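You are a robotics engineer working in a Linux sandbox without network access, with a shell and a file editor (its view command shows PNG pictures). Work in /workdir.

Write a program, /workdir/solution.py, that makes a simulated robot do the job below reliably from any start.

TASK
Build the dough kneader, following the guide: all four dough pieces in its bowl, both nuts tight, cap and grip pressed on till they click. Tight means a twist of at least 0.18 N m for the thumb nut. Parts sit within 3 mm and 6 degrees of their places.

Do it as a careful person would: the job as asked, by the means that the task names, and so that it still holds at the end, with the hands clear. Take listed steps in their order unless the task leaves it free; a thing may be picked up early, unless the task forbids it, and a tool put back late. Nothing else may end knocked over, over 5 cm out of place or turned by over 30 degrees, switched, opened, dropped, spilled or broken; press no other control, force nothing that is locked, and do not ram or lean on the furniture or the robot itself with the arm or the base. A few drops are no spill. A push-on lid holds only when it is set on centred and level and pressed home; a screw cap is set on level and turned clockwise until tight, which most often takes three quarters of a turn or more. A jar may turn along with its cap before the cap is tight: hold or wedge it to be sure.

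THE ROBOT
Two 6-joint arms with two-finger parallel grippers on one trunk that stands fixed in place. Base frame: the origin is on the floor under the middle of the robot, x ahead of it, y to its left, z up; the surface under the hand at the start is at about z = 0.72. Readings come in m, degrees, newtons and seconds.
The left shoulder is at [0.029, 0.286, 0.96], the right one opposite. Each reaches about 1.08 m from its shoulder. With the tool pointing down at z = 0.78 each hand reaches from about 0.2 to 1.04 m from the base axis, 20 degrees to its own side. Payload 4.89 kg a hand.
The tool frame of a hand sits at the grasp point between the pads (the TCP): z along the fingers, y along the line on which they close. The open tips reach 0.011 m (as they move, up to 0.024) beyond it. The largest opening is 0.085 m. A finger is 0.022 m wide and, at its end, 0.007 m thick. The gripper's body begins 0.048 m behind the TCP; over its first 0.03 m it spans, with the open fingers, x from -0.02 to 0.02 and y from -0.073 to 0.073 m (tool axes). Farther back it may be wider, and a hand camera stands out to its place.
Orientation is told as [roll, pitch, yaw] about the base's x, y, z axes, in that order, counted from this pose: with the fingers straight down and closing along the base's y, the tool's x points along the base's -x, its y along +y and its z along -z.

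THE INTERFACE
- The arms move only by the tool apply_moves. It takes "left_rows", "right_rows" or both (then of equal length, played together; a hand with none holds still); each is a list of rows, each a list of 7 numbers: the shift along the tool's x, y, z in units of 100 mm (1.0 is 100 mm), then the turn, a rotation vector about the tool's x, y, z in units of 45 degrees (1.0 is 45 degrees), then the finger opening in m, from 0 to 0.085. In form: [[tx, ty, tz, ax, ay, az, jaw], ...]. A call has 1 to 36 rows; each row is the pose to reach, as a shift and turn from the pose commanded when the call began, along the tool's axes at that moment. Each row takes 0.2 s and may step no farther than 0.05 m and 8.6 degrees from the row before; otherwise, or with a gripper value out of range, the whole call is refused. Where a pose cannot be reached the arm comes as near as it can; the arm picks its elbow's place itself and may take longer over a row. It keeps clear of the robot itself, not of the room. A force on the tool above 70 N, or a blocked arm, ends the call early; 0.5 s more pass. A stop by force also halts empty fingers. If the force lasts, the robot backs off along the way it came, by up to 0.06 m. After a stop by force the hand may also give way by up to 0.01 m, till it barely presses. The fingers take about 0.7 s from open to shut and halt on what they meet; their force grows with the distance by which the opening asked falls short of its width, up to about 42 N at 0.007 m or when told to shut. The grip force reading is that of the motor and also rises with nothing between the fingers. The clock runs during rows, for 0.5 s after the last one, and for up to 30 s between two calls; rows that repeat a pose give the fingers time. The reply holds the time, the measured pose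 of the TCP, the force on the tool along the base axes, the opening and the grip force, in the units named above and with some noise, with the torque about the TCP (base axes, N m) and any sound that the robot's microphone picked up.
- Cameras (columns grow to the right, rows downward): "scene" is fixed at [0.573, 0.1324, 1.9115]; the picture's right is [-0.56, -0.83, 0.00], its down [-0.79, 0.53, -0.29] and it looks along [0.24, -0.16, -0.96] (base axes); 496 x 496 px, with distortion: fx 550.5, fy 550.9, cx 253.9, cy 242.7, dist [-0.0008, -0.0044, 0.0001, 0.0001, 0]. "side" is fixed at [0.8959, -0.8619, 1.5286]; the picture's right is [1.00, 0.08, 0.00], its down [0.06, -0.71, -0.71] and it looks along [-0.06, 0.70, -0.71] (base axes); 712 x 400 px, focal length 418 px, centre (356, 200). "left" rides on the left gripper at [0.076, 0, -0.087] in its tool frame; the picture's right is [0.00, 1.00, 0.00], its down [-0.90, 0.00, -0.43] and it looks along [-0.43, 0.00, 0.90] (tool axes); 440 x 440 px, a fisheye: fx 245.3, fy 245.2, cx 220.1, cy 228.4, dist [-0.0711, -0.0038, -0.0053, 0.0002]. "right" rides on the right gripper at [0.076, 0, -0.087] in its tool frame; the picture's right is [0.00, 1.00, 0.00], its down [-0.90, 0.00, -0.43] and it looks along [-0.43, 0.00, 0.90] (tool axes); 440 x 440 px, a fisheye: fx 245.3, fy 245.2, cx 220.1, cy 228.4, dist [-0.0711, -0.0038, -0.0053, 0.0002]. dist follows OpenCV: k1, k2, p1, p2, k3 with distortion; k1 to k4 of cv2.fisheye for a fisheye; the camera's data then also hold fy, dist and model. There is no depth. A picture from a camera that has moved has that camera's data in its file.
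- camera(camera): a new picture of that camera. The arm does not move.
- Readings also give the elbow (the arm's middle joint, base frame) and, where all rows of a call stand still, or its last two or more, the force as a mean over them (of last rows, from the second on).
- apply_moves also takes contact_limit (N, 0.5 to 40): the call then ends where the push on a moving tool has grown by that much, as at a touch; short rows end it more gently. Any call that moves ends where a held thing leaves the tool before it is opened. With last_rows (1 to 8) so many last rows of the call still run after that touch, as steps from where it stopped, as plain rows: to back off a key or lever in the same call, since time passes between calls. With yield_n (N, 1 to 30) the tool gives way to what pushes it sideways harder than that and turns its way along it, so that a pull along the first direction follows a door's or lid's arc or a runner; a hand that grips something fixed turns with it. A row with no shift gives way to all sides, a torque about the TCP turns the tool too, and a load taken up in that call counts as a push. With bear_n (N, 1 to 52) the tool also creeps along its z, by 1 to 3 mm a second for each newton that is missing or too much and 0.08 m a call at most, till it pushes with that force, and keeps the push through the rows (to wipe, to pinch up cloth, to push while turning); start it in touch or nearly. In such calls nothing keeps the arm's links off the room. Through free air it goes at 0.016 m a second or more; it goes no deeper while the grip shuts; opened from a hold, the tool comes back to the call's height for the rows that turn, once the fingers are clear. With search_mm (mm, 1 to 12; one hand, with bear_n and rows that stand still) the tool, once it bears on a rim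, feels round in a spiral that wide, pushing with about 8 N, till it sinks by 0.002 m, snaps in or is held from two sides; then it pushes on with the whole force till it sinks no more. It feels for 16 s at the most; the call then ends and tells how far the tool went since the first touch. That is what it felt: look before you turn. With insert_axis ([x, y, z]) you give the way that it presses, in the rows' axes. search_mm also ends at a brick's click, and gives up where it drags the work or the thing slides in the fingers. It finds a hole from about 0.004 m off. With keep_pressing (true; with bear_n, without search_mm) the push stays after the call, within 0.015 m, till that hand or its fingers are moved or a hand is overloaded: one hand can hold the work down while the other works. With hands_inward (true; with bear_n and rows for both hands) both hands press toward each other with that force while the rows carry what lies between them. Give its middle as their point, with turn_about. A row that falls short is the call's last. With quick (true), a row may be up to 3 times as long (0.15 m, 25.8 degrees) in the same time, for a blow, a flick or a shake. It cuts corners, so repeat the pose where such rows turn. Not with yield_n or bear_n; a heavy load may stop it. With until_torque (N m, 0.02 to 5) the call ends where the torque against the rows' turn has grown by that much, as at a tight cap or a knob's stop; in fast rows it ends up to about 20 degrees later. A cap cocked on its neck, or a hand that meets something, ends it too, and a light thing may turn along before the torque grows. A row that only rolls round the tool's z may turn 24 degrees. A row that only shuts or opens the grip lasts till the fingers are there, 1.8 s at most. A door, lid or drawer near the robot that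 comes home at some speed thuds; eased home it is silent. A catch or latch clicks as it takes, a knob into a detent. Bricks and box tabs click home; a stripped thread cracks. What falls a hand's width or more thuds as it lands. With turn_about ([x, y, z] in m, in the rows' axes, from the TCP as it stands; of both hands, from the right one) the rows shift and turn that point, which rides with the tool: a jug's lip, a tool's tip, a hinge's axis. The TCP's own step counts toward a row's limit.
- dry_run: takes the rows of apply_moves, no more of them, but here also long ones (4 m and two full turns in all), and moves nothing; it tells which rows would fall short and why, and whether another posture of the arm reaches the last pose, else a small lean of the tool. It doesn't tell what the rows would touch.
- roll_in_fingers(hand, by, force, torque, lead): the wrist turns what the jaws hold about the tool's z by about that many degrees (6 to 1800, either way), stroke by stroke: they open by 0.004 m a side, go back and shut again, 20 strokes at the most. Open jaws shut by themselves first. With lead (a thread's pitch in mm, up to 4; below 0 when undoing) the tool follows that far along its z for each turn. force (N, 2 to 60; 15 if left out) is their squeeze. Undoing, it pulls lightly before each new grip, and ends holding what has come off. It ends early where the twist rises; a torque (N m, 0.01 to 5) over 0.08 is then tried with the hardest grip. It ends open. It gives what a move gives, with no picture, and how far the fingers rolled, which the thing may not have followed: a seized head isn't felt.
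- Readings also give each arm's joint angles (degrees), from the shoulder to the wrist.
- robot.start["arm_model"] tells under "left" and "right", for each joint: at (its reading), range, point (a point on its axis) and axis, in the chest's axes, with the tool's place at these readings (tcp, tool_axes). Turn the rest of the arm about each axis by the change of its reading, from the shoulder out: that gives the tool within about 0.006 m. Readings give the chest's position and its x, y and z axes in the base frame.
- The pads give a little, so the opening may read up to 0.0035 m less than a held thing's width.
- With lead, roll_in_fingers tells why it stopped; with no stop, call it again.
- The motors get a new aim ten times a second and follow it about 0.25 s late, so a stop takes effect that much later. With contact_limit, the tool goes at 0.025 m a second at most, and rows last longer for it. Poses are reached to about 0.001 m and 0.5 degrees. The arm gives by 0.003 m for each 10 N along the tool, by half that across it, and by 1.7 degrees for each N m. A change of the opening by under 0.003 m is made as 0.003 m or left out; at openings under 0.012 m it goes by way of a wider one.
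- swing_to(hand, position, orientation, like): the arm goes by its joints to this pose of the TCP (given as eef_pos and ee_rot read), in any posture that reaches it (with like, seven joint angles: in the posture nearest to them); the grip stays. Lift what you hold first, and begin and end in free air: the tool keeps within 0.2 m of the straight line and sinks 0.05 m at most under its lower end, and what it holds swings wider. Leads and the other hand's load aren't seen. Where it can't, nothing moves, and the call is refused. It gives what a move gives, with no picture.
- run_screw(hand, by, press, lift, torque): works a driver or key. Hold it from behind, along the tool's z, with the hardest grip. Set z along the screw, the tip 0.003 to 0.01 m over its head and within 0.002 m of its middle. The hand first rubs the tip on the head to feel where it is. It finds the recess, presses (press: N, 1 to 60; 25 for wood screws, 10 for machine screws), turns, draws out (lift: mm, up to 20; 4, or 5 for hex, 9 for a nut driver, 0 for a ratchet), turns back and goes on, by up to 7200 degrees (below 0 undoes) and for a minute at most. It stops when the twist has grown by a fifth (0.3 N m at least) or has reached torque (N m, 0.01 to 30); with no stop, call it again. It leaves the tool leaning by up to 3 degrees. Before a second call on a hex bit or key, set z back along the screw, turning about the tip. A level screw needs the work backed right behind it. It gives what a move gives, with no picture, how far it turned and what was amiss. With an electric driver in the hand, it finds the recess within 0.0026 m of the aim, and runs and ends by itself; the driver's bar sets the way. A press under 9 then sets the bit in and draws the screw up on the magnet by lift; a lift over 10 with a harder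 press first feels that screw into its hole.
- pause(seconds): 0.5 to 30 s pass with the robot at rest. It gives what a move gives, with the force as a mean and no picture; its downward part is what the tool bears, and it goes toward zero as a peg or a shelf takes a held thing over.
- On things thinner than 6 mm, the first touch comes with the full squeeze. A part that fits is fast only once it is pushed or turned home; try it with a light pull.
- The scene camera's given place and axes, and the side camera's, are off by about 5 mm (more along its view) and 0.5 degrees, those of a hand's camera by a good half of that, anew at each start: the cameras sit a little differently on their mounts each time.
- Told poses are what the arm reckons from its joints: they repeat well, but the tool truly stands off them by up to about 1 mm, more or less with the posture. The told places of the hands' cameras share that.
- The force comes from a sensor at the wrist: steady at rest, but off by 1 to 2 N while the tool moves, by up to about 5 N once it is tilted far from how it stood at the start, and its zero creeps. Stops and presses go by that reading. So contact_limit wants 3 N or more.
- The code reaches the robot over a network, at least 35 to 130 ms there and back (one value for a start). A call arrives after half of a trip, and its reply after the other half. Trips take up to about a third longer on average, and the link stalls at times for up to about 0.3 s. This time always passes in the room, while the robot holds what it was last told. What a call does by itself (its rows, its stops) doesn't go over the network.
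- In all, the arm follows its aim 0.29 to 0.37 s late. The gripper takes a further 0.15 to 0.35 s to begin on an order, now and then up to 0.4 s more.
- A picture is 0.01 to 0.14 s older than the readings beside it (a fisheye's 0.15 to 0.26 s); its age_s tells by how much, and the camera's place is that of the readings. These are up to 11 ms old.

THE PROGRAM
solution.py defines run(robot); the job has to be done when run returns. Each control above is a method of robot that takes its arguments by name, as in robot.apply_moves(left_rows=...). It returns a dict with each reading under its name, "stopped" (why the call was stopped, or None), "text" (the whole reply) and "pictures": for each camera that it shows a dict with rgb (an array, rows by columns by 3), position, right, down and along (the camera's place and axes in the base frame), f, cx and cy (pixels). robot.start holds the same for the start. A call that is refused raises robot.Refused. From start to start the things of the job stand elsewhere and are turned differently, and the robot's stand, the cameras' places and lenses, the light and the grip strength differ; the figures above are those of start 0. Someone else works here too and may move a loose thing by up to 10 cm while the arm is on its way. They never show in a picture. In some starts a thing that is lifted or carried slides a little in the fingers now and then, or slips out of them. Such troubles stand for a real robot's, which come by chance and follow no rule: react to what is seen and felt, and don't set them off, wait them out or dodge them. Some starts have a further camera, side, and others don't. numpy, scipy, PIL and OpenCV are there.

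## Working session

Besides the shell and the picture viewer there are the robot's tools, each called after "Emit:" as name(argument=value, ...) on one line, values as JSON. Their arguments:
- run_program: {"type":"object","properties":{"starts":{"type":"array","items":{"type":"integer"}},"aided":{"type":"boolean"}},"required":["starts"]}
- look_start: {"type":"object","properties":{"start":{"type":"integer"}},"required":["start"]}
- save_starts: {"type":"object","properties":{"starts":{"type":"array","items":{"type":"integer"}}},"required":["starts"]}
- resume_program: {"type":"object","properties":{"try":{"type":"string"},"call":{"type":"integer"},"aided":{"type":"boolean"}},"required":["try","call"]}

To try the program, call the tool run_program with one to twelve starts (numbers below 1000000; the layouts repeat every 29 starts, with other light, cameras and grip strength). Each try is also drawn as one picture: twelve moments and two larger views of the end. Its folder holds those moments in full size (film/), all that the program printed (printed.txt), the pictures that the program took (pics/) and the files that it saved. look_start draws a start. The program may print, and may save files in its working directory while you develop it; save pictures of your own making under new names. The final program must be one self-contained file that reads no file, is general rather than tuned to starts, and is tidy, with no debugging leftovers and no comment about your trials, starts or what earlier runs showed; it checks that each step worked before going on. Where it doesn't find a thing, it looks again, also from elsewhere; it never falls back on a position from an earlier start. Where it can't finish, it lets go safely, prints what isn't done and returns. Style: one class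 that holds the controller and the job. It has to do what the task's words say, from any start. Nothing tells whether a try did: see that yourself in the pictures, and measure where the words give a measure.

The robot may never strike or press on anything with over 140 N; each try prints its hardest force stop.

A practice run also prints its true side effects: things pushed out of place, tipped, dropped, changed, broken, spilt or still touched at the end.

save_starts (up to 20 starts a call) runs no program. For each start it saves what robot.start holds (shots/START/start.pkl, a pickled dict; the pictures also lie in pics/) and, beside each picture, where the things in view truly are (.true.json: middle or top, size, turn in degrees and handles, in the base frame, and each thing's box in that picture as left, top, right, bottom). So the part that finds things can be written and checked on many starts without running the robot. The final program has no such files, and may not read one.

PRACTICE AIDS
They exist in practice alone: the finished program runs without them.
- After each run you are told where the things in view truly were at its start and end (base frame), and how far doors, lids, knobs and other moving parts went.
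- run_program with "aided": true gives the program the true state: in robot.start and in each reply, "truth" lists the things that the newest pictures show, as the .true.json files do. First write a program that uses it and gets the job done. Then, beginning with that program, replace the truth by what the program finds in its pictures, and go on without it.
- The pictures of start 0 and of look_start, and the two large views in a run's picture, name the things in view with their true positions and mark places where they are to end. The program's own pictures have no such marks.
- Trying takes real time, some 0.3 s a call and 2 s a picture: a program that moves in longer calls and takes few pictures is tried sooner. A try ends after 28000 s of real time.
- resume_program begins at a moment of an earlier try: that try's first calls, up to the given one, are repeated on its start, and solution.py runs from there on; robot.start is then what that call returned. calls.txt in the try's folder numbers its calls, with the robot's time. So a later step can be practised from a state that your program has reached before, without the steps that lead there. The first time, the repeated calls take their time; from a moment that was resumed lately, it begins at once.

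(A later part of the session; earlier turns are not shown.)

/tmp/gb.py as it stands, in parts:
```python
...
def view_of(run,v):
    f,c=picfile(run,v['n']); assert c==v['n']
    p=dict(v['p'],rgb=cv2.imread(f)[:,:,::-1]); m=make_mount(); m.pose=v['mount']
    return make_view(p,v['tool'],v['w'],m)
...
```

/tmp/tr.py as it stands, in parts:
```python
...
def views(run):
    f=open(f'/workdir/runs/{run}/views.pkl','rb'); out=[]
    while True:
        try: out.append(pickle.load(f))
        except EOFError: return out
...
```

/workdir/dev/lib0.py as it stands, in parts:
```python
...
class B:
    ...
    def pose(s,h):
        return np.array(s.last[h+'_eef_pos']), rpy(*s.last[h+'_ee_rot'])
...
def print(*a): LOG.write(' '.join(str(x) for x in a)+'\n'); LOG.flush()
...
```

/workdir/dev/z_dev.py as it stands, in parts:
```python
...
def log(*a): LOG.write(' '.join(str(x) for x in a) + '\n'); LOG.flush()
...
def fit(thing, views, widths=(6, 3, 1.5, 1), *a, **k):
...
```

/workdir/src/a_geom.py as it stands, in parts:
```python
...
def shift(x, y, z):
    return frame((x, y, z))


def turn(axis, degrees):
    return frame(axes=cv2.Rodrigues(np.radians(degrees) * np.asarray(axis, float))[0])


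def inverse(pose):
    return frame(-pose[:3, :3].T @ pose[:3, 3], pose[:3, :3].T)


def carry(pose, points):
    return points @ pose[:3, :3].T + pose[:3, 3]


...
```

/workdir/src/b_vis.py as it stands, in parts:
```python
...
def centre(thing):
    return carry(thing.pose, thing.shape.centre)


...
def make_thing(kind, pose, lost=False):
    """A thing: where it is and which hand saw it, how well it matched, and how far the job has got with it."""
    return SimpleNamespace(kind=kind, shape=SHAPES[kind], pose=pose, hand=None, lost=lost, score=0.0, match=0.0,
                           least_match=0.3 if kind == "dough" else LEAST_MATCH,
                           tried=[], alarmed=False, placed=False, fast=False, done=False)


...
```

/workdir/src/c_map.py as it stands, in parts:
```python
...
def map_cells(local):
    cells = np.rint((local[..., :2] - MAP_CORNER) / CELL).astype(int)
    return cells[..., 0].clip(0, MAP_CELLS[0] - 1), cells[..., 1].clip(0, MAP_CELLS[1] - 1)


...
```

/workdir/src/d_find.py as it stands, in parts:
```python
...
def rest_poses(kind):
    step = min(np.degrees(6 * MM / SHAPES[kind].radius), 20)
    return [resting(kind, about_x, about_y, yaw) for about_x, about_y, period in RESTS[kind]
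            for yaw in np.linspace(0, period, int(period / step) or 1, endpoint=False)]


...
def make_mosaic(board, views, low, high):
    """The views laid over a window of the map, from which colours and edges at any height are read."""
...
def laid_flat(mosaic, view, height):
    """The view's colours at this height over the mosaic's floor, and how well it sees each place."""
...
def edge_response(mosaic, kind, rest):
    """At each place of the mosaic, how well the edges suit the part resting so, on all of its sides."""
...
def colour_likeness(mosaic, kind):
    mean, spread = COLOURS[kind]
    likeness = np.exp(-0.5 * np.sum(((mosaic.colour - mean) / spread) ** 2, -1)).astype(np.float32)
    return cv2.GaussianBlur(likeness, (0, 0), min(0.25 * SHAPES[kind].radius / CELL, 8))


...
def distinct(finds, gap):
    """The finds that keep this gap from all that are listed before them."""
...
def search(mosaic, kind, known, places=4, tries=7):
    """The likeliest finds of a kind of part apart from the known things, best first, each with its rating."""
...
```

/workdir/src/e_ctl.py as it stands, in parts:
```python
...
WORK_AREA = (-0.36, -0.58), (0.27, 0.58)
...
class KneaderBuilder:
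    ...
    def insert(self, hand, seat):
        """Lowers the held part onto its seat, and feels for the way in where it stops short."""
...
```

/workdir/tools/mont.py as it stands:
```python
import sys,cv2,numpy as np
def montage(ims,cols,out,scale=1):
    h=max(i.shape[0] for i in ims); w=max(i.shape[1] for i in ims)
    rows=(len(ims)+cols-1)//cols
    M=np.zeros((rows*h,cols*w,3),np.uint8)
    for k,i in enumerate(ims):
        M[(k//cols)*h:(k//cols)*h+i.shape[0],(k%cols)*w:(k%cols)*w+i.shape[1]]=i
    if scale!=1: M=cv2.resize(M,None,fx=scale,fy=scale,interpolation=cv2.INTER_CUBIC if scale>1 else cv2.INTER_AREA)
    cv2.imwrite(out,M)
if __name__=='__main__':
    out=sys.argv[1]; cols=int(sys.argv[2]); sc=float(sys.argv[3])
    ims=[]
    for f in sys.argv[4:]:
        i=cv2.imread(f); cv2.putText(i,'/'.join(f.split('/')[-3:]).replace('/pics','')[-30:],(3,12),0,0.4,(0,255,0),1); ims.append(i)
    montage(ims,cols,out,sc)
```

```bash
cd /workdir && cat dev/z_dev.py; cat tools/sum.sh tools/lg.sh tools/mk.py; cat /tmp/gb.py
```

```text
import pickle, time, traceback, base64, os
NAMES = {'kneader base': 'base', 'kneader bowl': 'bowl', 'dough paddle': 'paddle', 'dough piece': 'dough', 'cross bar': 'bar',
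         'brass bush': 'bush', 'crank arm': 'crank', 'thumb nut': 'nut', 'red cap': 'cap', 'wooden grip': 'grip'}
LOG = open('log.txt', 'w')
def log(*a): LOG.write(' '.join(str(x) for x in a) + '\n'); LOG.flush()
def mm(v): return '[' + ' '.join(f'{x * 1000:.1f}' for x in v) + ']'
_fit = fit
FITS = [None]
def fit(thing, views, widths=(6, 3, 1.5, 1), *a, **k):
    before = thing.pose
    out = _fit(thing, views, widths, *a, **k)
    if FITS[0] and not (FITS[0] == 'follow_assembly' and len(widths) == 3 and widths[0] == 2 and out.match > 0.42):
        ch = inverse(before) @ out.pose
        log('     fit', FITS[0], thing.kind, f'match {out.match:.2f} score {out.score:.0f} moved', mm(centre(out) - carry(before, out.shape.centre)),
            'rot', np.round(rotation_vector(ch), 1))
    return out


class Dev(KneaderBuilder):
    def __init__(self, robot):
        super().__init__(robot)
        self.n = 0; self.truth = []; self.t0 = time.process_time(); self.quiet = False; self.pics = 0
        self.note_truth(robot.start)

    def note_truth(self, reply):
        for t in reply.get('truth') or []:
            if t['name'] in NAMES:
                k, c = NAMES[t['name']], np.array(t['centre'])
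                same = [u for u in self.truth if u[0] == k]
                near = min(same, key=lambda u: np.linalg.norm(u[1] - c), default=None)
                if near is None or (np.linalg.norm(near[1] - c) > 0.015 and len(same) < SEARCH_ORDER.count(k)):
                    self.truth.append([k, c, t]); continue
                d = np.linalg.norm(near[1] - c)
                if d > 0.0025 and not (self.held and self.held.kind == k) and not (k in ('dough', 'nut') and d > 0.015):
                    log('     TRUTH moved', k, mm(c - near[1]), 'to', mm(c), t['yaw'], t['tilt'])
                if not (k in ('dough', 'nut') and d > 0.015): near[1:] = c, t
        if reply.get('truth'): self.latest = reply['truth']

    def versus(self, kind, pose):
        c = carry(pose, SHAPES[kind].centre)
        T = [t for t in getattr(self, 'latest', []) if NAMES.get(t['name']) == kind]
        if not T: return f'at {mm(c)} lean {lean(pose):.1f}'
        t = min(T, key=lambda t: np.linalg.norm(t['centre'] - c))
        return f"at {mm(c)} lean {lean(pose):.1f} yaw {heading(pose[:3, 0]):.0f} | minus truth {mm(c - t['centre'])} tilt {t['tilt']} yaw {t['yaw']}"

    def call(self, control, **arguments):
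        self.n += 1
        reply = super().call(control, **arguments)
        self.note_truth(reply)
        if control == 'camera':
            self.pics += 1
            h = arguments['camera']
            with open('views.pkl', 'ab') as f:
                pickle.dump(dict(n=self.n, hand=h, tool=self.tool(h), w=self.width(h), mount=self.mounts[h].pose, tag=FITS[0], truth=reply.get('truth'),
                                 p={k: v for k, v in reply['pictures'][h].items() if k != 'rgb'}, held=self.held and self.held.kind, in_hand=self.in_hand,
                                 board=self.board.pose, things=[(t.kind, t.pose, t.placed, t.lost, t is self.held) for t in self.things]), f)
            if not self.quiet: log('   #', self.n, 'camera')
            return reply
        hand = arguments.get('hand') or ('left' if 'left_rows' in arguments else 'right')
        extra = ' | '.join(l for l in reply['text'].split('\n') if not l.startswith(('left_', 'right_', 'chest', 'time_s', 'left joints', 'right joints', 'stopped', 'truth', 'stops so far')))
        if not self.quiet or reply['stopped'] or extra.strip():
            o = {k: (len(v) if k.endswith('rows') else v) for k, v in arguments.items() if k != 'insert_axis'}
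            r = reply
            log('   #', self.n, f"{r['time_s']:.0f}s", ' '.join(f'{k.replace("_rows", "")}={v}' for k, v in o.items()), mm(r[hand + '_eef_pos']), r[hand + '_ee_rot'], 'F', r[hand + '_ft_force'],
                'T', r[hand + '_torque'], f"w {r[hand + '_gripper_width'] * 1000:.1f} f {r[hand + '_finger_force']}", ('STOP ' + r['stopped'][:150]) if r['stopped'] else '', extra[:200])
        return reply

    def go_along(self, hand, goal):
        q, self.quiet = self.quiet, True
        try: super().go_along(hand, goal)
        finally: self.quiet = q

    def close_views(self, *a, **k):
        q, self.quiet = self.quiet, True
        try: return super().close_views(*a, **k)
        finally: self.quiet = q; log('   views till #', self.n)

    def high_views(self, *a, **k):
        q, self.quiet = self.quiet, True
        try: return super().high_views(*a, **k)
        finally: self.quiet = q; log('   high views till #', self.n)

    def find_parts(self):
        return getattr(self, 'resumed', False) or super().find_parts()

    def take_stock(self, views):
        super().take_stock(views)
        for t in self.things: log('  found', t.kind, f'{t.match:.2f}', mm(centre(t)), f'{lean(t.pose):.0f}', 'LOST' * bool(t.lost))

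    def inspect(self, hand, thing):
        ok = super().inspect(hand, thing)
        log('  inspect', hand, thing.kind, 'placed' if thing.placed else '', ok, f'{thing.match:.2f}', self.versus(thing.kind, thing.pose))
        return ok

    def in_place(self, part):
        ok = super().in_place(part)
        if part.placed or ok: log('  in_place', part.kind, ok, '' if part.kind == 'dough' else np.round(np.array(self.misfit(part, part.pose)) * [1000, 1000, 1], 1), 'fast', part.fast)
        return ok

    def persist(self, step, *arguments):
        def logged(*a):
            name = step.__name__ + ' ' + ' '.join(x.kind for x in a if hasattr(x, 'kind'))
            log(f"== {name} call {self.n} t {self.readings['time_s']:.0f} cpu {time.process_time() - self.t0:.0f} pics {self.pics}")
            self.save()
            try: return step(*a)
            except Setback as e:
                log('  SETBACK', e); raise
            except Exception:
                log(traceback.format_exc()); raise
        return super().persist(logged, *arguments)

    def save(self):
        def plain(t): return {k: v for k, v in vars(t).items() if k != 'shape'}
        if self.board is None: return
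        state = {k: v for k, v in vars(self).items() if k in ('opening', 'mounts', 'parked', 'active', 'in_hand', 'pinch_width', 'n')}
        with open('states.pkl', 'ab') as f: pickle.dump((state, plain(self.board), [plain(t) for t in self.things]), f)

    def restore(self, blob):
        state, board, things = pickle.loads(base64.b64decode(blob))
        vars(self).update(state); self.resumed = True
        def rich(d):
            t = make_thing(d['kind'], d['pose']); vars(t).update(d); return t
        self.board, self.things = rich(board), [rich(t) for t in things]


def _wrap(name, fits=False, show=None):
    def method(self, *a, **k):
        log('  >', name, *[x.kind if hasattr(x, 'kind') else x for x in a if hasattr(x, 'kind') or isinstance(x, str)])
        old, FITS[0] = FITS[0], name if fits else None
        try: return getattr(KneaderBuilder, name)(self, *a, **k)
        finally:
            FITS[0] = old
            if show and self.held: log('     held', self.versus(self.held.kind, self.tool(self.active) @ self.in_hand))
    if hasattr(KneaderBuilder, name): setattr(Dev, name, method)

for _n in ('pick', 'insert', 'set_down', 'fasten', 'tighten', 'pull_base', 'let_go', 'press_home'): _wrap(_n)
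for _n in ('glance', 'follow_assembly'): _wrap(_n, True)
for _n in ('count_dough', 'find_on_seat', 'locate'): _wrap(_n)
_wrap('check_hold', True, True)
RESUME = None


def run(robot):
    b = Dev(robot)
    if RESUME: b.restore(RESUME)
    try: b.run()
    except Exception:
        log(traceback.format_exc()); print(traceback.format_exc()[-600:])
    log(f"END call {b.n} t {b.readings['time_s']:.0f} cpu {time.process_time() - b.t0:.0f} pics {b.pics}")
#!/bin/bash
for r in "$@"; do echo "-- $r"; /workdir/tools/lg.sh $r "" "" | grep -E "SETBACK|heard|Trace|Error|END|passed its limit|False [0-9]|in_place \w+ False" | sed -e 's/\[.*heard/ heard/' | grep -v "heard: snap" | cut -c1-130 | uniq -c | cut -c6- | head -14; done
#!/bin/bash
# lg.sh run from to  : compact log
sed -e 's/contact_limit/cl/' -e 's/stopped in row \([0-9]*\) ([a-z]* hand): the force on the tool changed.*/touch r\1/' -e 's/; the commanded pose.*one//' -e 's/follow_assembly/fa/' -e 's/right/R/g' -e 's/left/L/g' -e 's/ T \[[^]]*\]//' /workdir/runs/$1/log.txt | cut -c1-210 | awk -v a="$2" -v b="$3" 'BEGIN{on=(a=="")} a!="" && $0 ~ a {on=1} on && b!="" && $0 ~ b && seen {exit} on{print; seen=1}'
"""mk.py RUN CALL [extra.py]: solution.py that resumes from the state saved at that call."""
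import sys,pickle,base64,glob
run,call=sys.argv[1],int(sys.argv[2])
f=open(f'/workdir/runs/{run}/states.pkl','rb'); S=None
while True:
    try: s=pickle.load(f)
    except EOFError: break
    if s[0]['n']==call: S=s
assert S
src=''.join(open(p).read() for p in sorted(glob.glob('/workdir/src/*.py')))+open('/workdir/dev/z_dev.py').read()
src=src.replace('RESUME = None','RESUME = '+repr(base64.b64encode(pickle.dumps(S)).decode()))
for e in sys.argv[3:]: src+='\n\n'+open(e).read()
open('/workdir/solution.py','w').write(src); compile(src,'s','exec'); print('ok')
import sys; sys.path.insert(0,'/workdir/tools'); sys.path.insert(0,'/tmp')
from full import *
from tr import views
from pic import picfile
def view_of(run,v):
    f,c=picfile(run,v['n']); assert c==v['n']
    p=dict(v['p'],rgb=cv2.imread(f)[:,:,::-1]); m=make_mount(); m.pose=v['mount']
    return make_view(p,v['tool'],v['w'],m)
if __name__=='__main__':
  for run in sys.argv[1:]:
    for v in views(run):
        if v['tag']!='check_hold': continue
        T=[(make_thing(k,p),pl,l,h) for k,p,pl,l,h in v['things']]
        base=T[0][0]
        if np.linalg.norm((v['tool'][:3,3]-centre(base))[:2])>0.13: continue
        held=make_thing(v['held'],v['tool']@v['in_hand']); view=view_of(run,v)
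        out=[]
        for off in ((0,0),(0.012,0.012),(-0.03,0.02),(0.05,-0.05)):
            S=shift(*off,0)
            firm=[make_thing(t.kind,S@t.pose) for t,pl,l,h in T if pl and not h and t.kind in FIRM]
            b=make_thing('base',S@base.pose); c=centre(b)
            fit(b,[view],(4,2),[held],np.eye(6)[:,[0,1,5]],give=(0.003,0.005),riders=firm)
            out.append(f'{b.match:.2f}/{np.linalg.norm(centre(b)-c)*1000:.1f}')
        print(run,v['n'],v['held'],*out,flush=True)
```

```bash
cd /workdir && cat tools/full.py tools/pic.py /tmp/tr.py /tmp/dq.py; grep -nE "^==|found|SETBACK|inspect|> (count|find_on|locate)" runs/021_start60/log.txt | cut -c1-170 | sed -n 1,110p
```

```text
import sys,pickle,json,glob,time,numpy as np,cv2
sys.path.insert(0,'/workdir/tools')
from mont import montage
import os
src=''.join(open(f).read() for f in sorted(glob.glob('/workdir/src/*.py')))
name=f'fullsrc{os.getpid()}'
open(f'/tmp/{name}.py','w').write(src); sys.path.insert(0,'/tmp')
exec(f'from {name} import *')
M=sys.modules[name]
import atexit; atexit.register(lambda: os.remove(f'/tmp/{name}.py'))
def tool_of(r,h): return frame(r[h+'_eef_pos'],Rotation.from_euler('xyz',r[h+'_ee_rot'],degrees=True).as_matrix())@TOOL_DOWN
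def draw(view,things,scale=2,box=None,others=True):
    im=cv2.resize(view.image.clip(0,255).astype(np.uint8)[:,:,::-1],None,fx=scale,fy=scale,interpolation=cv2.INTER_CUBIC)
    for t in things:
        sh=outline(t,camera_pose(view)[:3,3],[o for o in things if o is not t and o.kind!='board'] if others else ())
        if len(sh)==0: continue
        px=project(view,carry(t.pose,t.shape.points[sh])); px=px[in_picture(view,px)]
        for p in (px+.5)*scale-.5: 
            im[int(round(p[1])),int(round(p[0]))]=(0,255,0)
            if scale<=2: im[int(round(p[1]))+1,int(round(p[0]))]=(0,255,0)
    if box is not None:
        c=(project(view,box[0])*scale).astype(int); r=box[1]
        im=cv2.copyMakeBorder(im,r,r,r,r,0); c=np.clip(c,0,440*scale); im=im[c[1]:c[1]+2*r,c[0]:c[0]+2*r]
    return im
import sys,glob,cv2
sys.path.insert(0,'/workdir/tools')
from mont import montage
def picfile(run,call):
    calls=[int(l.split()[0]) for l in open(f'/workdir/runs/{run}/calls.txt') if l.split()[-1]=='camera']
    files=sorted((f for f in glob.glob(f'/workdir/runs/{run}/pics/*.png') if not f.split('/')[-1].startswith('000')),key=lambda f:int(f.split('/')[-1].split('_')[0]))
    calls=calls[-len(files):]
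    k=max(i for i,c in enumerate(calls) if c<=call)
    return files[k],calls[k]
if __name__=='__main__':
    ims=[]
    for a in sys.argv[3:]:
        run,cs=a.split(':')
        for c in cs.split(','):
            f,c=picfile(run,int(c)); i=cv2.imread(f); cv2.putText(i,f'{run} #{c}',(3,14),0,0.5,(0,255,0),1); ims.append(i)
    montage(ims,int(sys.argv[1]),'/workdir/v/a.png',float(sys.argv[2]))
import pickle,sys
def views(run):
    f=open(f'/workdir/runs/{run}/views.pkl','rb'); out=[]
    while True:
        try: out.append(pickle.load(f))
        except EOFError: return out
if __name__=='__main__':
  for run in sys.argv[2:]:
    print(run); last=None
    for v in views(run):
        s=[(t['name'][-6:],[round(1000*c) for c in t['centre']],t['tilt'],t['yaw']) for t in v['truth'] or [] if t['name'] in sys.argv[1].split(',') and t['centre'][2]>0.79]
        if s!=last and len(s)>=2: print(v['n'],v['tag'],s); last=s
import re,sys
for r in sys.argv[1:]:
    on=False; out=[]
    for l in open(f'/workdir/runs/{r}/log.txt'):
        if '> pick' in l and 'dough' in l: on=True; out=[]
        elif on and ('> let_go' in l or 'SETBACK' in l): on=False; print(r,' '.join(out), 'SETBACK' if 'SETBACK' in l else '')
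        elif on:
            m=re.search(r' w ([\d.]+) f ([\d.]+)',l)
            if m and float(m[1])<48: out.append(f'{m[1]}/{m[2]}'+('!' if 'left the tool' in l else ''))
            elif m and out: out.append('|')
1:== find_parts  call 0 t 0 cpu 0 pics 0
3:  found base 0.53 [760.7 -180.7 799.4] 0 
4:  found bowl 0.54 [882.9 105.0 769.3] 0 
5:  found bar 0.71 [822.2 -441.0 735.5] 0 
6:  found paddle 0.46 [917.9 -375.9 797.5] 0 
7:  found dough 0.73 [612.4 173.3 735.2] 3 
8:  found dough 0.66 [646.2 71.4 738.0] 1 
9:  found dough 0.49 [700.1 191.1 742.8] 4 
10:  found dough 0.41 [515.4 365.8 736.1] 2 
11:  found crank 0.59 [630.6 -356.0 744.5] 7 
12:  found nut 0.47 [1016.0 -406.9 732.1] 43 
13:  found nut 0.39 [914.1 -538.5 743.2] 148 
14:  found bush 0.59 [581.4 -445.0 731.8] 1 
15:  found cap 0.65 [716.3 -579.8 737.6] 2 
16:  found grip 0.51 [874.7 276.1 742.3] 85 
17:== set_up_base  call 50 t 110 cpu 50 pics 20
18:  > locate base
20:  inspect right base  True 0.52 at [759.9 -181.6 798.2] lean 0.6 yaw 14 | minus truth [-1.1 -1.6 0.2] tilt 0 yaw 14.0
21:== advance bowl call 56 t 152 cpu 51 pics 23
22:  > locate bowl
24:  inspect left bowl  True 0.54 at [882.5 105.1 769.4] lean 0.9 yaw 3 | minus truth [0.5 0.1 0.4] tilt 0 yaw -90.0
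54:== advance bowl call 85 t 218 cpu 54 pics 31
55:  > locate bowl
59:  inspect left bowl placed True 0.54 at [761.6 -178.8 788.8] lean 0.5 yaw -3 | minus truth [0.6 0.2 -0.2] tilt 0 yaw -95.0
61:== advance paddle call 91 t 227 cpu 55 pics 34
62:  > locate paddle
64:  inspect right paddle  True 0.48 at [917.5 -375.7 797.0] lean 0.2 yaw 90 | minus truth [0.5 -0.7 0.0] tilt 0 yaw -90.0
95:== advance paddle call 120 t 295 cpu 58 pics 42
96:  > locate paddle
101:  inspect right paddle placed True 0.43 at [762.1 -181.6 821.0] lean 0.3 yaw -166 | minus truth [0.1 -1.6 -0.0] tilt 0 yaw 14.0
103:== advance dough call 126 t 308 cpu 60 pics 45
104:  > locate dough
106:  inspect left dough  True 0.57 at [612.0 173.8 735.8] lean 0.0 yaw -8 | minus truth [1.0 0.8 -0.2] tilt 0 yaw -19.0
120:  SETBACK the part slipped out of the fingers
121:== advance dough call 147 t 353 cpu 63 pics 52
122:  > locate dough
125:  inspect left dough  True 0.61 at [611.9 173.0 735.4] lean 0.0 yaw -5 | minus truth [0.9 -1.0 -0.6] tilt 0 yaw -17.0
148:== advance dough call 176 t 412 cpu 66 pics 61
149:  > locate dough
150:  > count_dough left dough
154:  inspect left dough placed True 0.61 at [728.5 -160.0 765.1] lean 0.4 yaw 137 | minus truth [1.5 -1.0 -3.9] tilt 0 yaw -14.0
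156:== advance dough call 184 t 430 cpu 67 pics 64
157:  > locate dough
159:  inspect left dough  True 0.52 at [645.4 71.1 740.1] lean 0.0 yaw 2 | minus truth [1.4 0.1 0.1] tilt 29 yaw 79.0
170:  SETBACK the part slipped out of the fingers
171:== advance dough call 198 t 457 cpu 68 pics 68
172:  > locate dough
175:  inspect left dough  True 0.55 at [537.7 49.2 741.6] lean 0.0 yaw 9 | minus truth [1.7 -1.8 1.6] tilt 78 yaw 57.0
198:== advance dough call 227 t 517 cpu 71 pics 77
199:  > locate dough
200:  > count_dough left dough
204:  inspect left dough placed True 0.55 at [728.2 -159.7 765.2] lean 0.5 yaw 137 | minus truth [1.2 -0.7 -3.8] tilt 0 yaw -14.0
206:== advance dough call 234 t 533 cpu 73 pics 80
207:  > locate dough
209:  inspect left dough  True 0.45 at [698.9 191.2 743.0] lean 0.0 yaw -4 | minus truth [-0.1 0.2 -2.0] tilt 0 yaw -48.0
220:  SETBACK the part slipped out of the fingers
221:== advance dough call 248 t 561 cpu 73 pics 84
222:  > locate dough
225:  inspect left dough  True 0.45 at [700.0 192.2 743.4] lean 0.0 yaw 1 | minus truth [0.0 0.2 -1.6] tilt 0 yaw -53.0
236:  SETBACK something is in the hand's way
248:  found base 0.52 [761.1 -179.9 800.0] 0 
249:  found bowl 0.54 [761.7 -179.6 789.7] 1 
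250:  found bar 0.72 [822.3 -441.0 736.2] 0 
251:  found paddle 0.43 [762.1 -180.4 822.9] 0 
252:  found dough 0.61 [791.4 -150.2 771.2] 1 
253:  found dough 0.55 [728.2 -159.7 765.2] 1 
254:  found dough 0.49 [701.2 191.8 743.3] 6 
255:  found dough 0.45 [518.0 392.0 736.9] 2 
256:  found crank 0.59 [630.6 -356.1 744.6] 7 
257:  found nut 0.47 [1016.3 -408.6 731.7] 38 
258:  found nut 0.38 [914.1 -538.4 743.3] 148 
259:  found bush 0.60 [581.6 -445.1 732.0] 2 
260:  found cap 0.66 [716.4 -580.0 737.8] 2 
261:  found grip 0.53 [874.5 276.2 742.0] 84 
262:== advance dough call 326 t 722 cpu 103 pics 113
263:  > locate dough
265:  inspect left dough  True 0.46 at [699.7 191.8 743.4] lean 0.0 yaw 1 | minus truth [-0.3 -0.2 -1.6] tilt 0 yaw -53.0
288:== advance dough call 347 t 790 cpu 104 pics 118
289:  > locate dough
290:  > count_dough left dough
294:  inspect left dough placed True 0.46 at [728.2 -159.8 765.5] lean 0.7 yaw 137 | minus truth [1.2 -0.8 -3.5] tilt 0 yaw -14.0
296:== advance dough call 353 t 798 cpu 105 pics 121
297:  > locate dough
299:  inspect left dough  True 0.30 at [513.7 394.0 740.4] lean 0.0 yaw 1 | minus truth [-236.3 402.0 -4.6] tilt 0 yaw -105.0
320:  SETBACK the fingers missed the dough
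321:== advance dough call 377 t 853 cpu 118 pics 125
322:  > locate dough
324:  inspect left dough  False 0.30 at [513.7 394.0 740.4] lean 0.0 yaw 1 | minus truth [-236.3 402.0 -4.6] tilt 0 yaw -105.0
326:  > find_on_seat dough
327:  > count_dough right dough
334:== advance bar call 399 t 899 cpu 123 pics 135
335:  > locate bar
337:  inspect right bar  True 0.68 at [822.3 -440.9 735.4] lean 0.5 yaw 90 | minus truth [0.3 -0.9 0.4] tilt 0 yaw -90.0
364:== advance bar call 421 t 950 cpu 125 pics 140
365:  > locate bar
370:  inspect right bar placed True 0.59 at [760.5 -182.7 849.4] lean 1.1 yaw -166 | minus truth [0.5 -1.7 0.4] tilt 0 yaw 14.0
372:== advance nut call 427 t 963 cpu 126 pics 143
373:  > locate nut
375:  inspect right nut  True 0.56 at [1011.3 -407.5 734.3] lean 90.2 yaw 83 | minus truth [0.3 -0.5 1.3] tilt 90 yaw 83.0
387:  SETBACK the part slipped out of the fingers
388:== advance nut call 441 t 994 cpu 130 pics 147
389:  > locate nut
392:  inspect right nut  True 0.37 at [999.2 -387.8 734.4] lean 90.4 yaw 115 | minus truth [-4.8 -2.8 1.4] tilt 90 yaw 115.0
417:== advance nut call 471 t 1060 cpu 136 pics 156
418:  > locate nut
420:  inspect right nut  True 0.71 at [816.0 -411.6 743.4] lean 89.9 yaw -150 | minus truth [-0.0 -0.6 1.4] tilt 90 yaw 32.0
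445:== advance nut call 491 t 1100 cpu 139 pics 161
446:  > locate nut
448:  inspect right nut  True 0.65 at [812.1 -408.5 743.4] lean 90.0 yaw -90 | minus truth [0.1 -0.5 1.4] tilt 90 yaw 90.0
473:== advance nut call 513 t 1146 cpu 142 pics 166
```

```bash
cd /workdir && cat > /tmp/o1.py <<'E'
import sys; sys.path.insert(0,'/tmp')
from gb import *
run='021_start60'
V=views(run)
board=make_thing('board',V[25]['board'])
print(board.pose.round(3))
vs=[view_of(run,v) for v in V[:20]]
for v in vs: pass
mos=make_mosaic(board,vs,*WORK_AREA)
# picture of mosaic
tot=0;w=1e-6
for v in vs:
    c,wt=laid_flat(mos,v,0.02); tot=tot+wt[...,None]*c; w=w+wt
im=(tot/w[...,None]).clip(0,255).astype(np.uint8)[:,:,::-1]
cv2.imwrite('/workdir/v/a.png',cv2.resize(im,None,fx=2.5,fy=2.5))
known=[make_thing(k,p) for k,p,pl,l,h in V[21]['things'][:4]]
for f in search(mos,'dough',known,10): print(centre(f).round(3),round(f.match,2),round(f.rating,2),round(f.score))
T=[t for t in V[21]['truth']]
t=make_thing('dough',shift(0.750,-0.008,0.729)); 
loc=carry(inverse(board.pose),centre(t)); cell=map_cells(loc); print(loc)
i,j=cell[0]-mos.window[0].start,cell[1]-mos.window[1].start
print(i,j,mos.colour[i,j],colour_likeness(mos,'dough')[i,j], edge_response(mos,'dough',rest_poses('dough')[0])[i-3:i+4,j-3:j+4].round(2))
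E
OMP_NUM_THREADS=1 python /tmp/o1.py
```

```text
[[ 1.     0.001  0.     0.823]
 [-0.001  1.     0.    -0.15 ]
 [ 0.     0.     1.     0.72 ]
 [ 0.     0.     0.     1.   ]]
[0.613 0.174 0.736] 0.64 0.54 167
[0.648 0.072 0.742] 0.58 0.46 160
[0.7   0.189 0.738] 0.45 0.41 98
[0.513 0.364 0.736] 0.4 0.36 14
[0.516 0.39  0.737] 0.4 0.36 13
[ 0.753 -0.007  0.749] 0.44 0.33 97
[0.509 0.338 0.733] 0.39 0.29 27
[0.549 0.348 0.731] 0.31 0.24 15
[0.556 0.401 0.734] 0.26 0.22 2
[0.554 0.374 0.734] 0.27 0.21 3
[-0.07297291  0.14227663  0.026     ]
144 361 [ 0.11889621 -0.00504446 -0.07139992] 0.4973575 [[0.06 0.06 0.06 0.06 0.07 0.07 0.07]
 [0.1  0.11 0.11 0.12 0.12 0.12 0.09]
 [0.15 0.17 0.17 0.18 0.19 0.18 0.13]
 [0.19 0.21 0.2  0.17 0.2  0.21 0.17]
 [0.18 0.2  0.19 0.18 0.25 0.22 0.16]
 [0.16 0.18 0.2  0.2  0.25 0.2  0.14]
 [0.15 0.16 0.17 0.18 0.2  0.17 0.13]]
```

View /workdir/v/a.png

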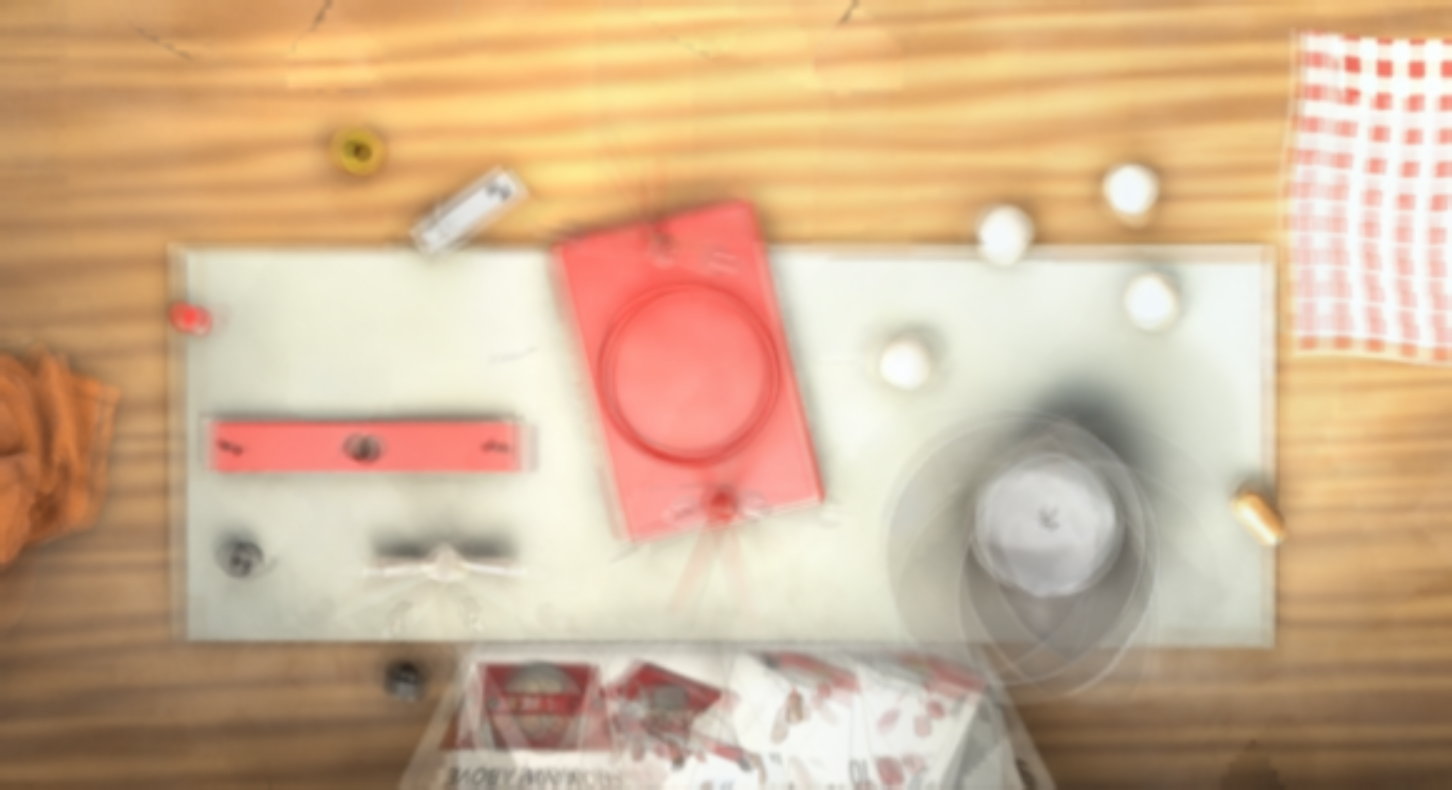

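```bash
cd /workdir && cat > /tmp/cd.py <<'E'
import sys,re; sys.path.insert(0,'/tmp')
from gb import *
def cases(run):
    V=views(run); L=open(f'/workdir/runs/{run}/log.txt').read().split('\n'); out=[]
    for i,l in enumerate(L):
        if '> count_dough' in l:
            m=next((re.search(r'views till # (\d+)',x) for x in L[i:i+6] if 'views till' in x),None)
            if not m: continue
            n=int(m[1]); k=max(j for j,v in enumerate(V) if v['n']<=n)
            if k+1<len(V): out.append((V[k-2:k+1],V[k+1]))
    return out
def setup(run,vs,nxt):
    T=[]
    for k,p,pl,l,h in nxt['things']:
        t=make_thing(k,p,l); t.placed=pl; T.append(t)
    bowl=T[1]
    truth=[]
    for v in vs:
        for t in v['truth']:
            c=np.array(t['centre'])
            if t['name']=='dough piece' and np.linalg.norm((c-centre(bowl))[:2])<0.075 and all(np.linalg.norm(c-o)>0.01 for o in truth): truth.append(c)
    return T,bowl,truth,[view_of(run,v) for v in vs]
if __name__=='__main__':
  for run in sys.argv[1:]:
    for vs,nxt in cases(run):
        T,bowl,truth,W=setup(run,vs,nxt)
        others=[t for t in T[:4] if t.placed or t.kind=='base']
        s=''
        for heights in ((0.004,),(0.004,0.015,0.027)):
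            g=[make_thing("dough", bowl.pose @ turn(Z, yaw) @ shift(0.039, 0, h)) for yaw in range(0,360,20) for h in heights]
            F=[fit(x,W,(7,4,3),others,np.eye(6)[:,:3]) for x in g]
            F=distinct(sorted(F,key=lambda f:-f.score),0.028)
            s+=' || '+' '.join(('T' if truth and min(np.linalg.norm(centre(f)-c) for c in truth)<0.012 else 'f')+f'{f.match:.2f}/{f.score:.0f}' for f in F[:len(truth)+1])
        print(run,vs[-1]['n'],len(truth),s,flush=True)
E
(OMP_NUM_THREADS=1 python /tmp/cd.py 021_start60 021_start62 021_start64 020_start30 020_start34 020_start38 > /tmp/cd1.txt &) ; OMP_NUM_THREADS=1 python /tmp/cd.py 021_start66 021_start68 021_start70 020_start43 020_start44 020_start53 > /tmp/cd2.txt; sleep 5; cat /tmp/cd1.txt /tmp/cd2.txt; python tools/pic.py 3 1.0 021_start60:395,397,399
```

```text
021_start60 184 1  || T0.72/132 f0.47/53 || T0.72/132 f0.52/80
021_start60 234 2  || T0.79/153 T0.71/131 f0.47/54 || T0.79/153 T0.71/131 f0.52/79
021_start60 353 3  || T0.81/151 T0.71/134 T0.72/132 f0.47/54 || f0.79/151 T0.70/135 T0.72/132 f0.63/111
021_start60 399 3  || T0.70/124 T0.61/100 T0.55/89 f0.35/22 || T0.70/124 T0.61/100 T0.55/89 f0.36/27
021_start62 159 1  || T0.56/85 f0.35/26 || T0.56/85 f0.35/28
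021_start62 188 2  || T0.59/89 T0.56/83 f0.35/27 || T0.59/89 T0.56/83 f0.35/29
021_start62 216 3  || T0.59/89 T0.54/77 T0.55/75 f0.34/23 || T0.59/89 T0.54/77 T0.55/75 f0.34/23
021_start62 288 4  || T0.66/109 T0.64/103 T0.60/101 T0.56/76 f0.39/36 || T0.66/109 T0.63/104 T0.60/101 T0.56/76 f0.46/66
021_start64 163 1  || T0.68/114 f0.38/35 || T0.68/114 f0.38/37
021_start64 191 2  || T0.71/122 T0.70/120 f0.39/36 || T0.70/122 T0.70/120 f0.51/71
021_start64 219 3  || T0.70/121 T0.70/119 T0.69/115 f0.39/40 || T0.69/121 T0.70/119 T0.69/115 f0.39/40
021_start64 256 4  || T0.73/133 T0.67/124 T0.70/122 T0.67/115 f0.26/4 || T0.73/133 T0.67/124 T0.70/122 T0.67/115 f0.42/52
020_start30 137 1  || T0.70/124 f0.38/35 || T0.70/124 f0.47/66
020_start30 164 2  || T0.74/141 T0.67/114 f0.41/45 || T0.74/141 T0.67/114 f0.48/68
020_start30 193 3  || T0.71/135 T0.71/123 T0.59/91 f0.39/40 || T0.71/135 T0.71/123 T0.59/91 f0.44/61
020_start30 220 4  || T0.74/136 T0.71/135 T0.67/118 T0.61/96 f0.43/41 || T0.74/136 T0.71/135 T0.67/118 T0.61/96 f0.41/53
020_start34 177 1  || T0.78/146 f0.48/50 || T0.77/146 f0.49/61
020_start34 211 2  || T0.79/158 T0.74/139 f0.45/47 || T0.79/158 T0.74/139 f0.56/93
020_start34 238 3  || T0.81/163 T0.75/138 T0.74/132 f0.45/48 || T0.80/164 T0.74/139 T0.74/133 f0.45/48
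020_start34 285 4  || T0.79/160 T0.77/151 T0.82/149 T0.74/124 || T0.79/162 T0.81/152 T0.75/152 T0.74/124 f0.61/106
020_start38 248 1  || T0.63/105 f0.39/41 || f0.61/106 f0.40/44
020_start38 282 2  || T0.66/122 T0.59/101 f0.33/21 || T0.66/124 T0.59/101 f0.33/21
020_start38 316 3  || T0.66/117 T0.65/112 T0.43/52 f0.34/27 || T0.66/117 T0.65/112 f0.48/76 T0.43/52
020_start38 371 4  || T0.65/114 T0.54/88 T0.57/82 T0.54/81 || T0.65/114 T0.54/88 T0.57/82 T0.54/82 f0.40/48
021_start66 160 1  || T0.69/130 f0.41/47 || T0.69/130 f0.43/56
021_start66 191 2  || T0.68/125 T0.54/82 f0.38/39 || T0.68/125 T0.54/82 f0.50/77
021_start66 218 3  || T0.65/117 T0.66/116 T0.57/94 f0.37/35 || f0.65/124 T0.66/116 T0.56/95 f0.51/80
021_start66 260 4  || T0.62/99 T0.56/90 T0.57/87 T0.55/81 || T0.62/99 T0.56/90 T0.57/87 T0.55/81 f0.47/66
021_start68 137 1  || T0.72/129 f0.35/28 || T0.71/129 f0.35/28
021_start68 165 2  || T0.69/123 T0.61/83 f0.43/47 || T0.69/123 T0.61/83 f0.43/47
021_start68 192 3  || T0.68/116 T0.66/108 T0.63/107 f0.39/38 || T0.68/116 T0.64/112 T0.63/107 f0.39/38
021_start68 223 4  || T0.66/121 T0.65/107 T0.62/97 T0.65/88 f0.41/43 || T0.66/121 T0.65/107 T0.61/97 T0.64/90 f0.49/70
021_start70 152 1  || T0.59/92 f0.36/28 || T0.58/92 f0.36/28
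021_start70 282 2  || T0.67/123 T0.61/108 f0.38/37 || T0.67/123 T0.61/108 f0.39/44
021_start70 310 3  || T0.69/128 T0.63/112 T0.57/93 f0.32/21 || T0.69/128 T0.63/112 T0.57/93 f0.38/40
021_start70 391 4  || T0.73/133 T0.66/115 T0.62/110 T0.62/99 f0.28/10 || T0.73/133 T0.66/115 T0.62/110 T0.61/100 f0.46/63
020_start43 160 1  || T0.68/117 f0.36/24 || T0.68/117 f0.38/38
020_start43 186 2  || T0.70/118 T0.54/84 f0.38/38 || T0.70/118 T0.54/87 f0.38/38
020_start43 222 3  || T0.72/133 T0.66/114 T0.66/114 f0.30/14 || T0.72/133 T0.66/114 T0.66/114 f0.32/22
020_start43 275 4  || T0.72/140 T0.71/130 T0.69/117 T0.68/116 f0.37/31 || T0.72/141 T0.71/130 T0.69/117 T0.68/116 f0.42/53
020_start44 158 1  || T0.69/128 f0.44/44 || T0.68/129 f0.45/48
020_start44 184 2  || T0.71/135 T0.68/118 f0.42/44 || T0.71/138 T0.67/119 f0.42/44
020_start44 226 3  || T0.71/128 T0.69/128 T0.69/120 f0.43/44 || T0.69/130 T0.71/128 T0.68/120 f0.41/49
020_start44 253 4  || T0.74/127 T0.72/125 T0.67/123 T0.64/107 f0.35/31 || T0.74/127 T0.72/125 T0.67/123 T0.64/107 f0.40/48
020_start53 207 1  || T0.64/101 f0.39/40 || T0.63/101 f0.39/40
020_start53 236 2  || T0.62/105 T0.63/103 f0.32/20 || T0.62/105 T0.63/103 f0.49/71
020_start53 263 3  || T0.62/105 T0.62/99 T0.59/98 f0.32/20 || T0.62/105 T0.62/99 T0.59/98 f0.48/71
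020_start53 320 4  || T0.65/112 T0.64/108 T0.60/103 T0.59/92 f0.32/17 || T0.65/112 T0.64/108 T0.60/103 T0.59/92 f0.41/49
```

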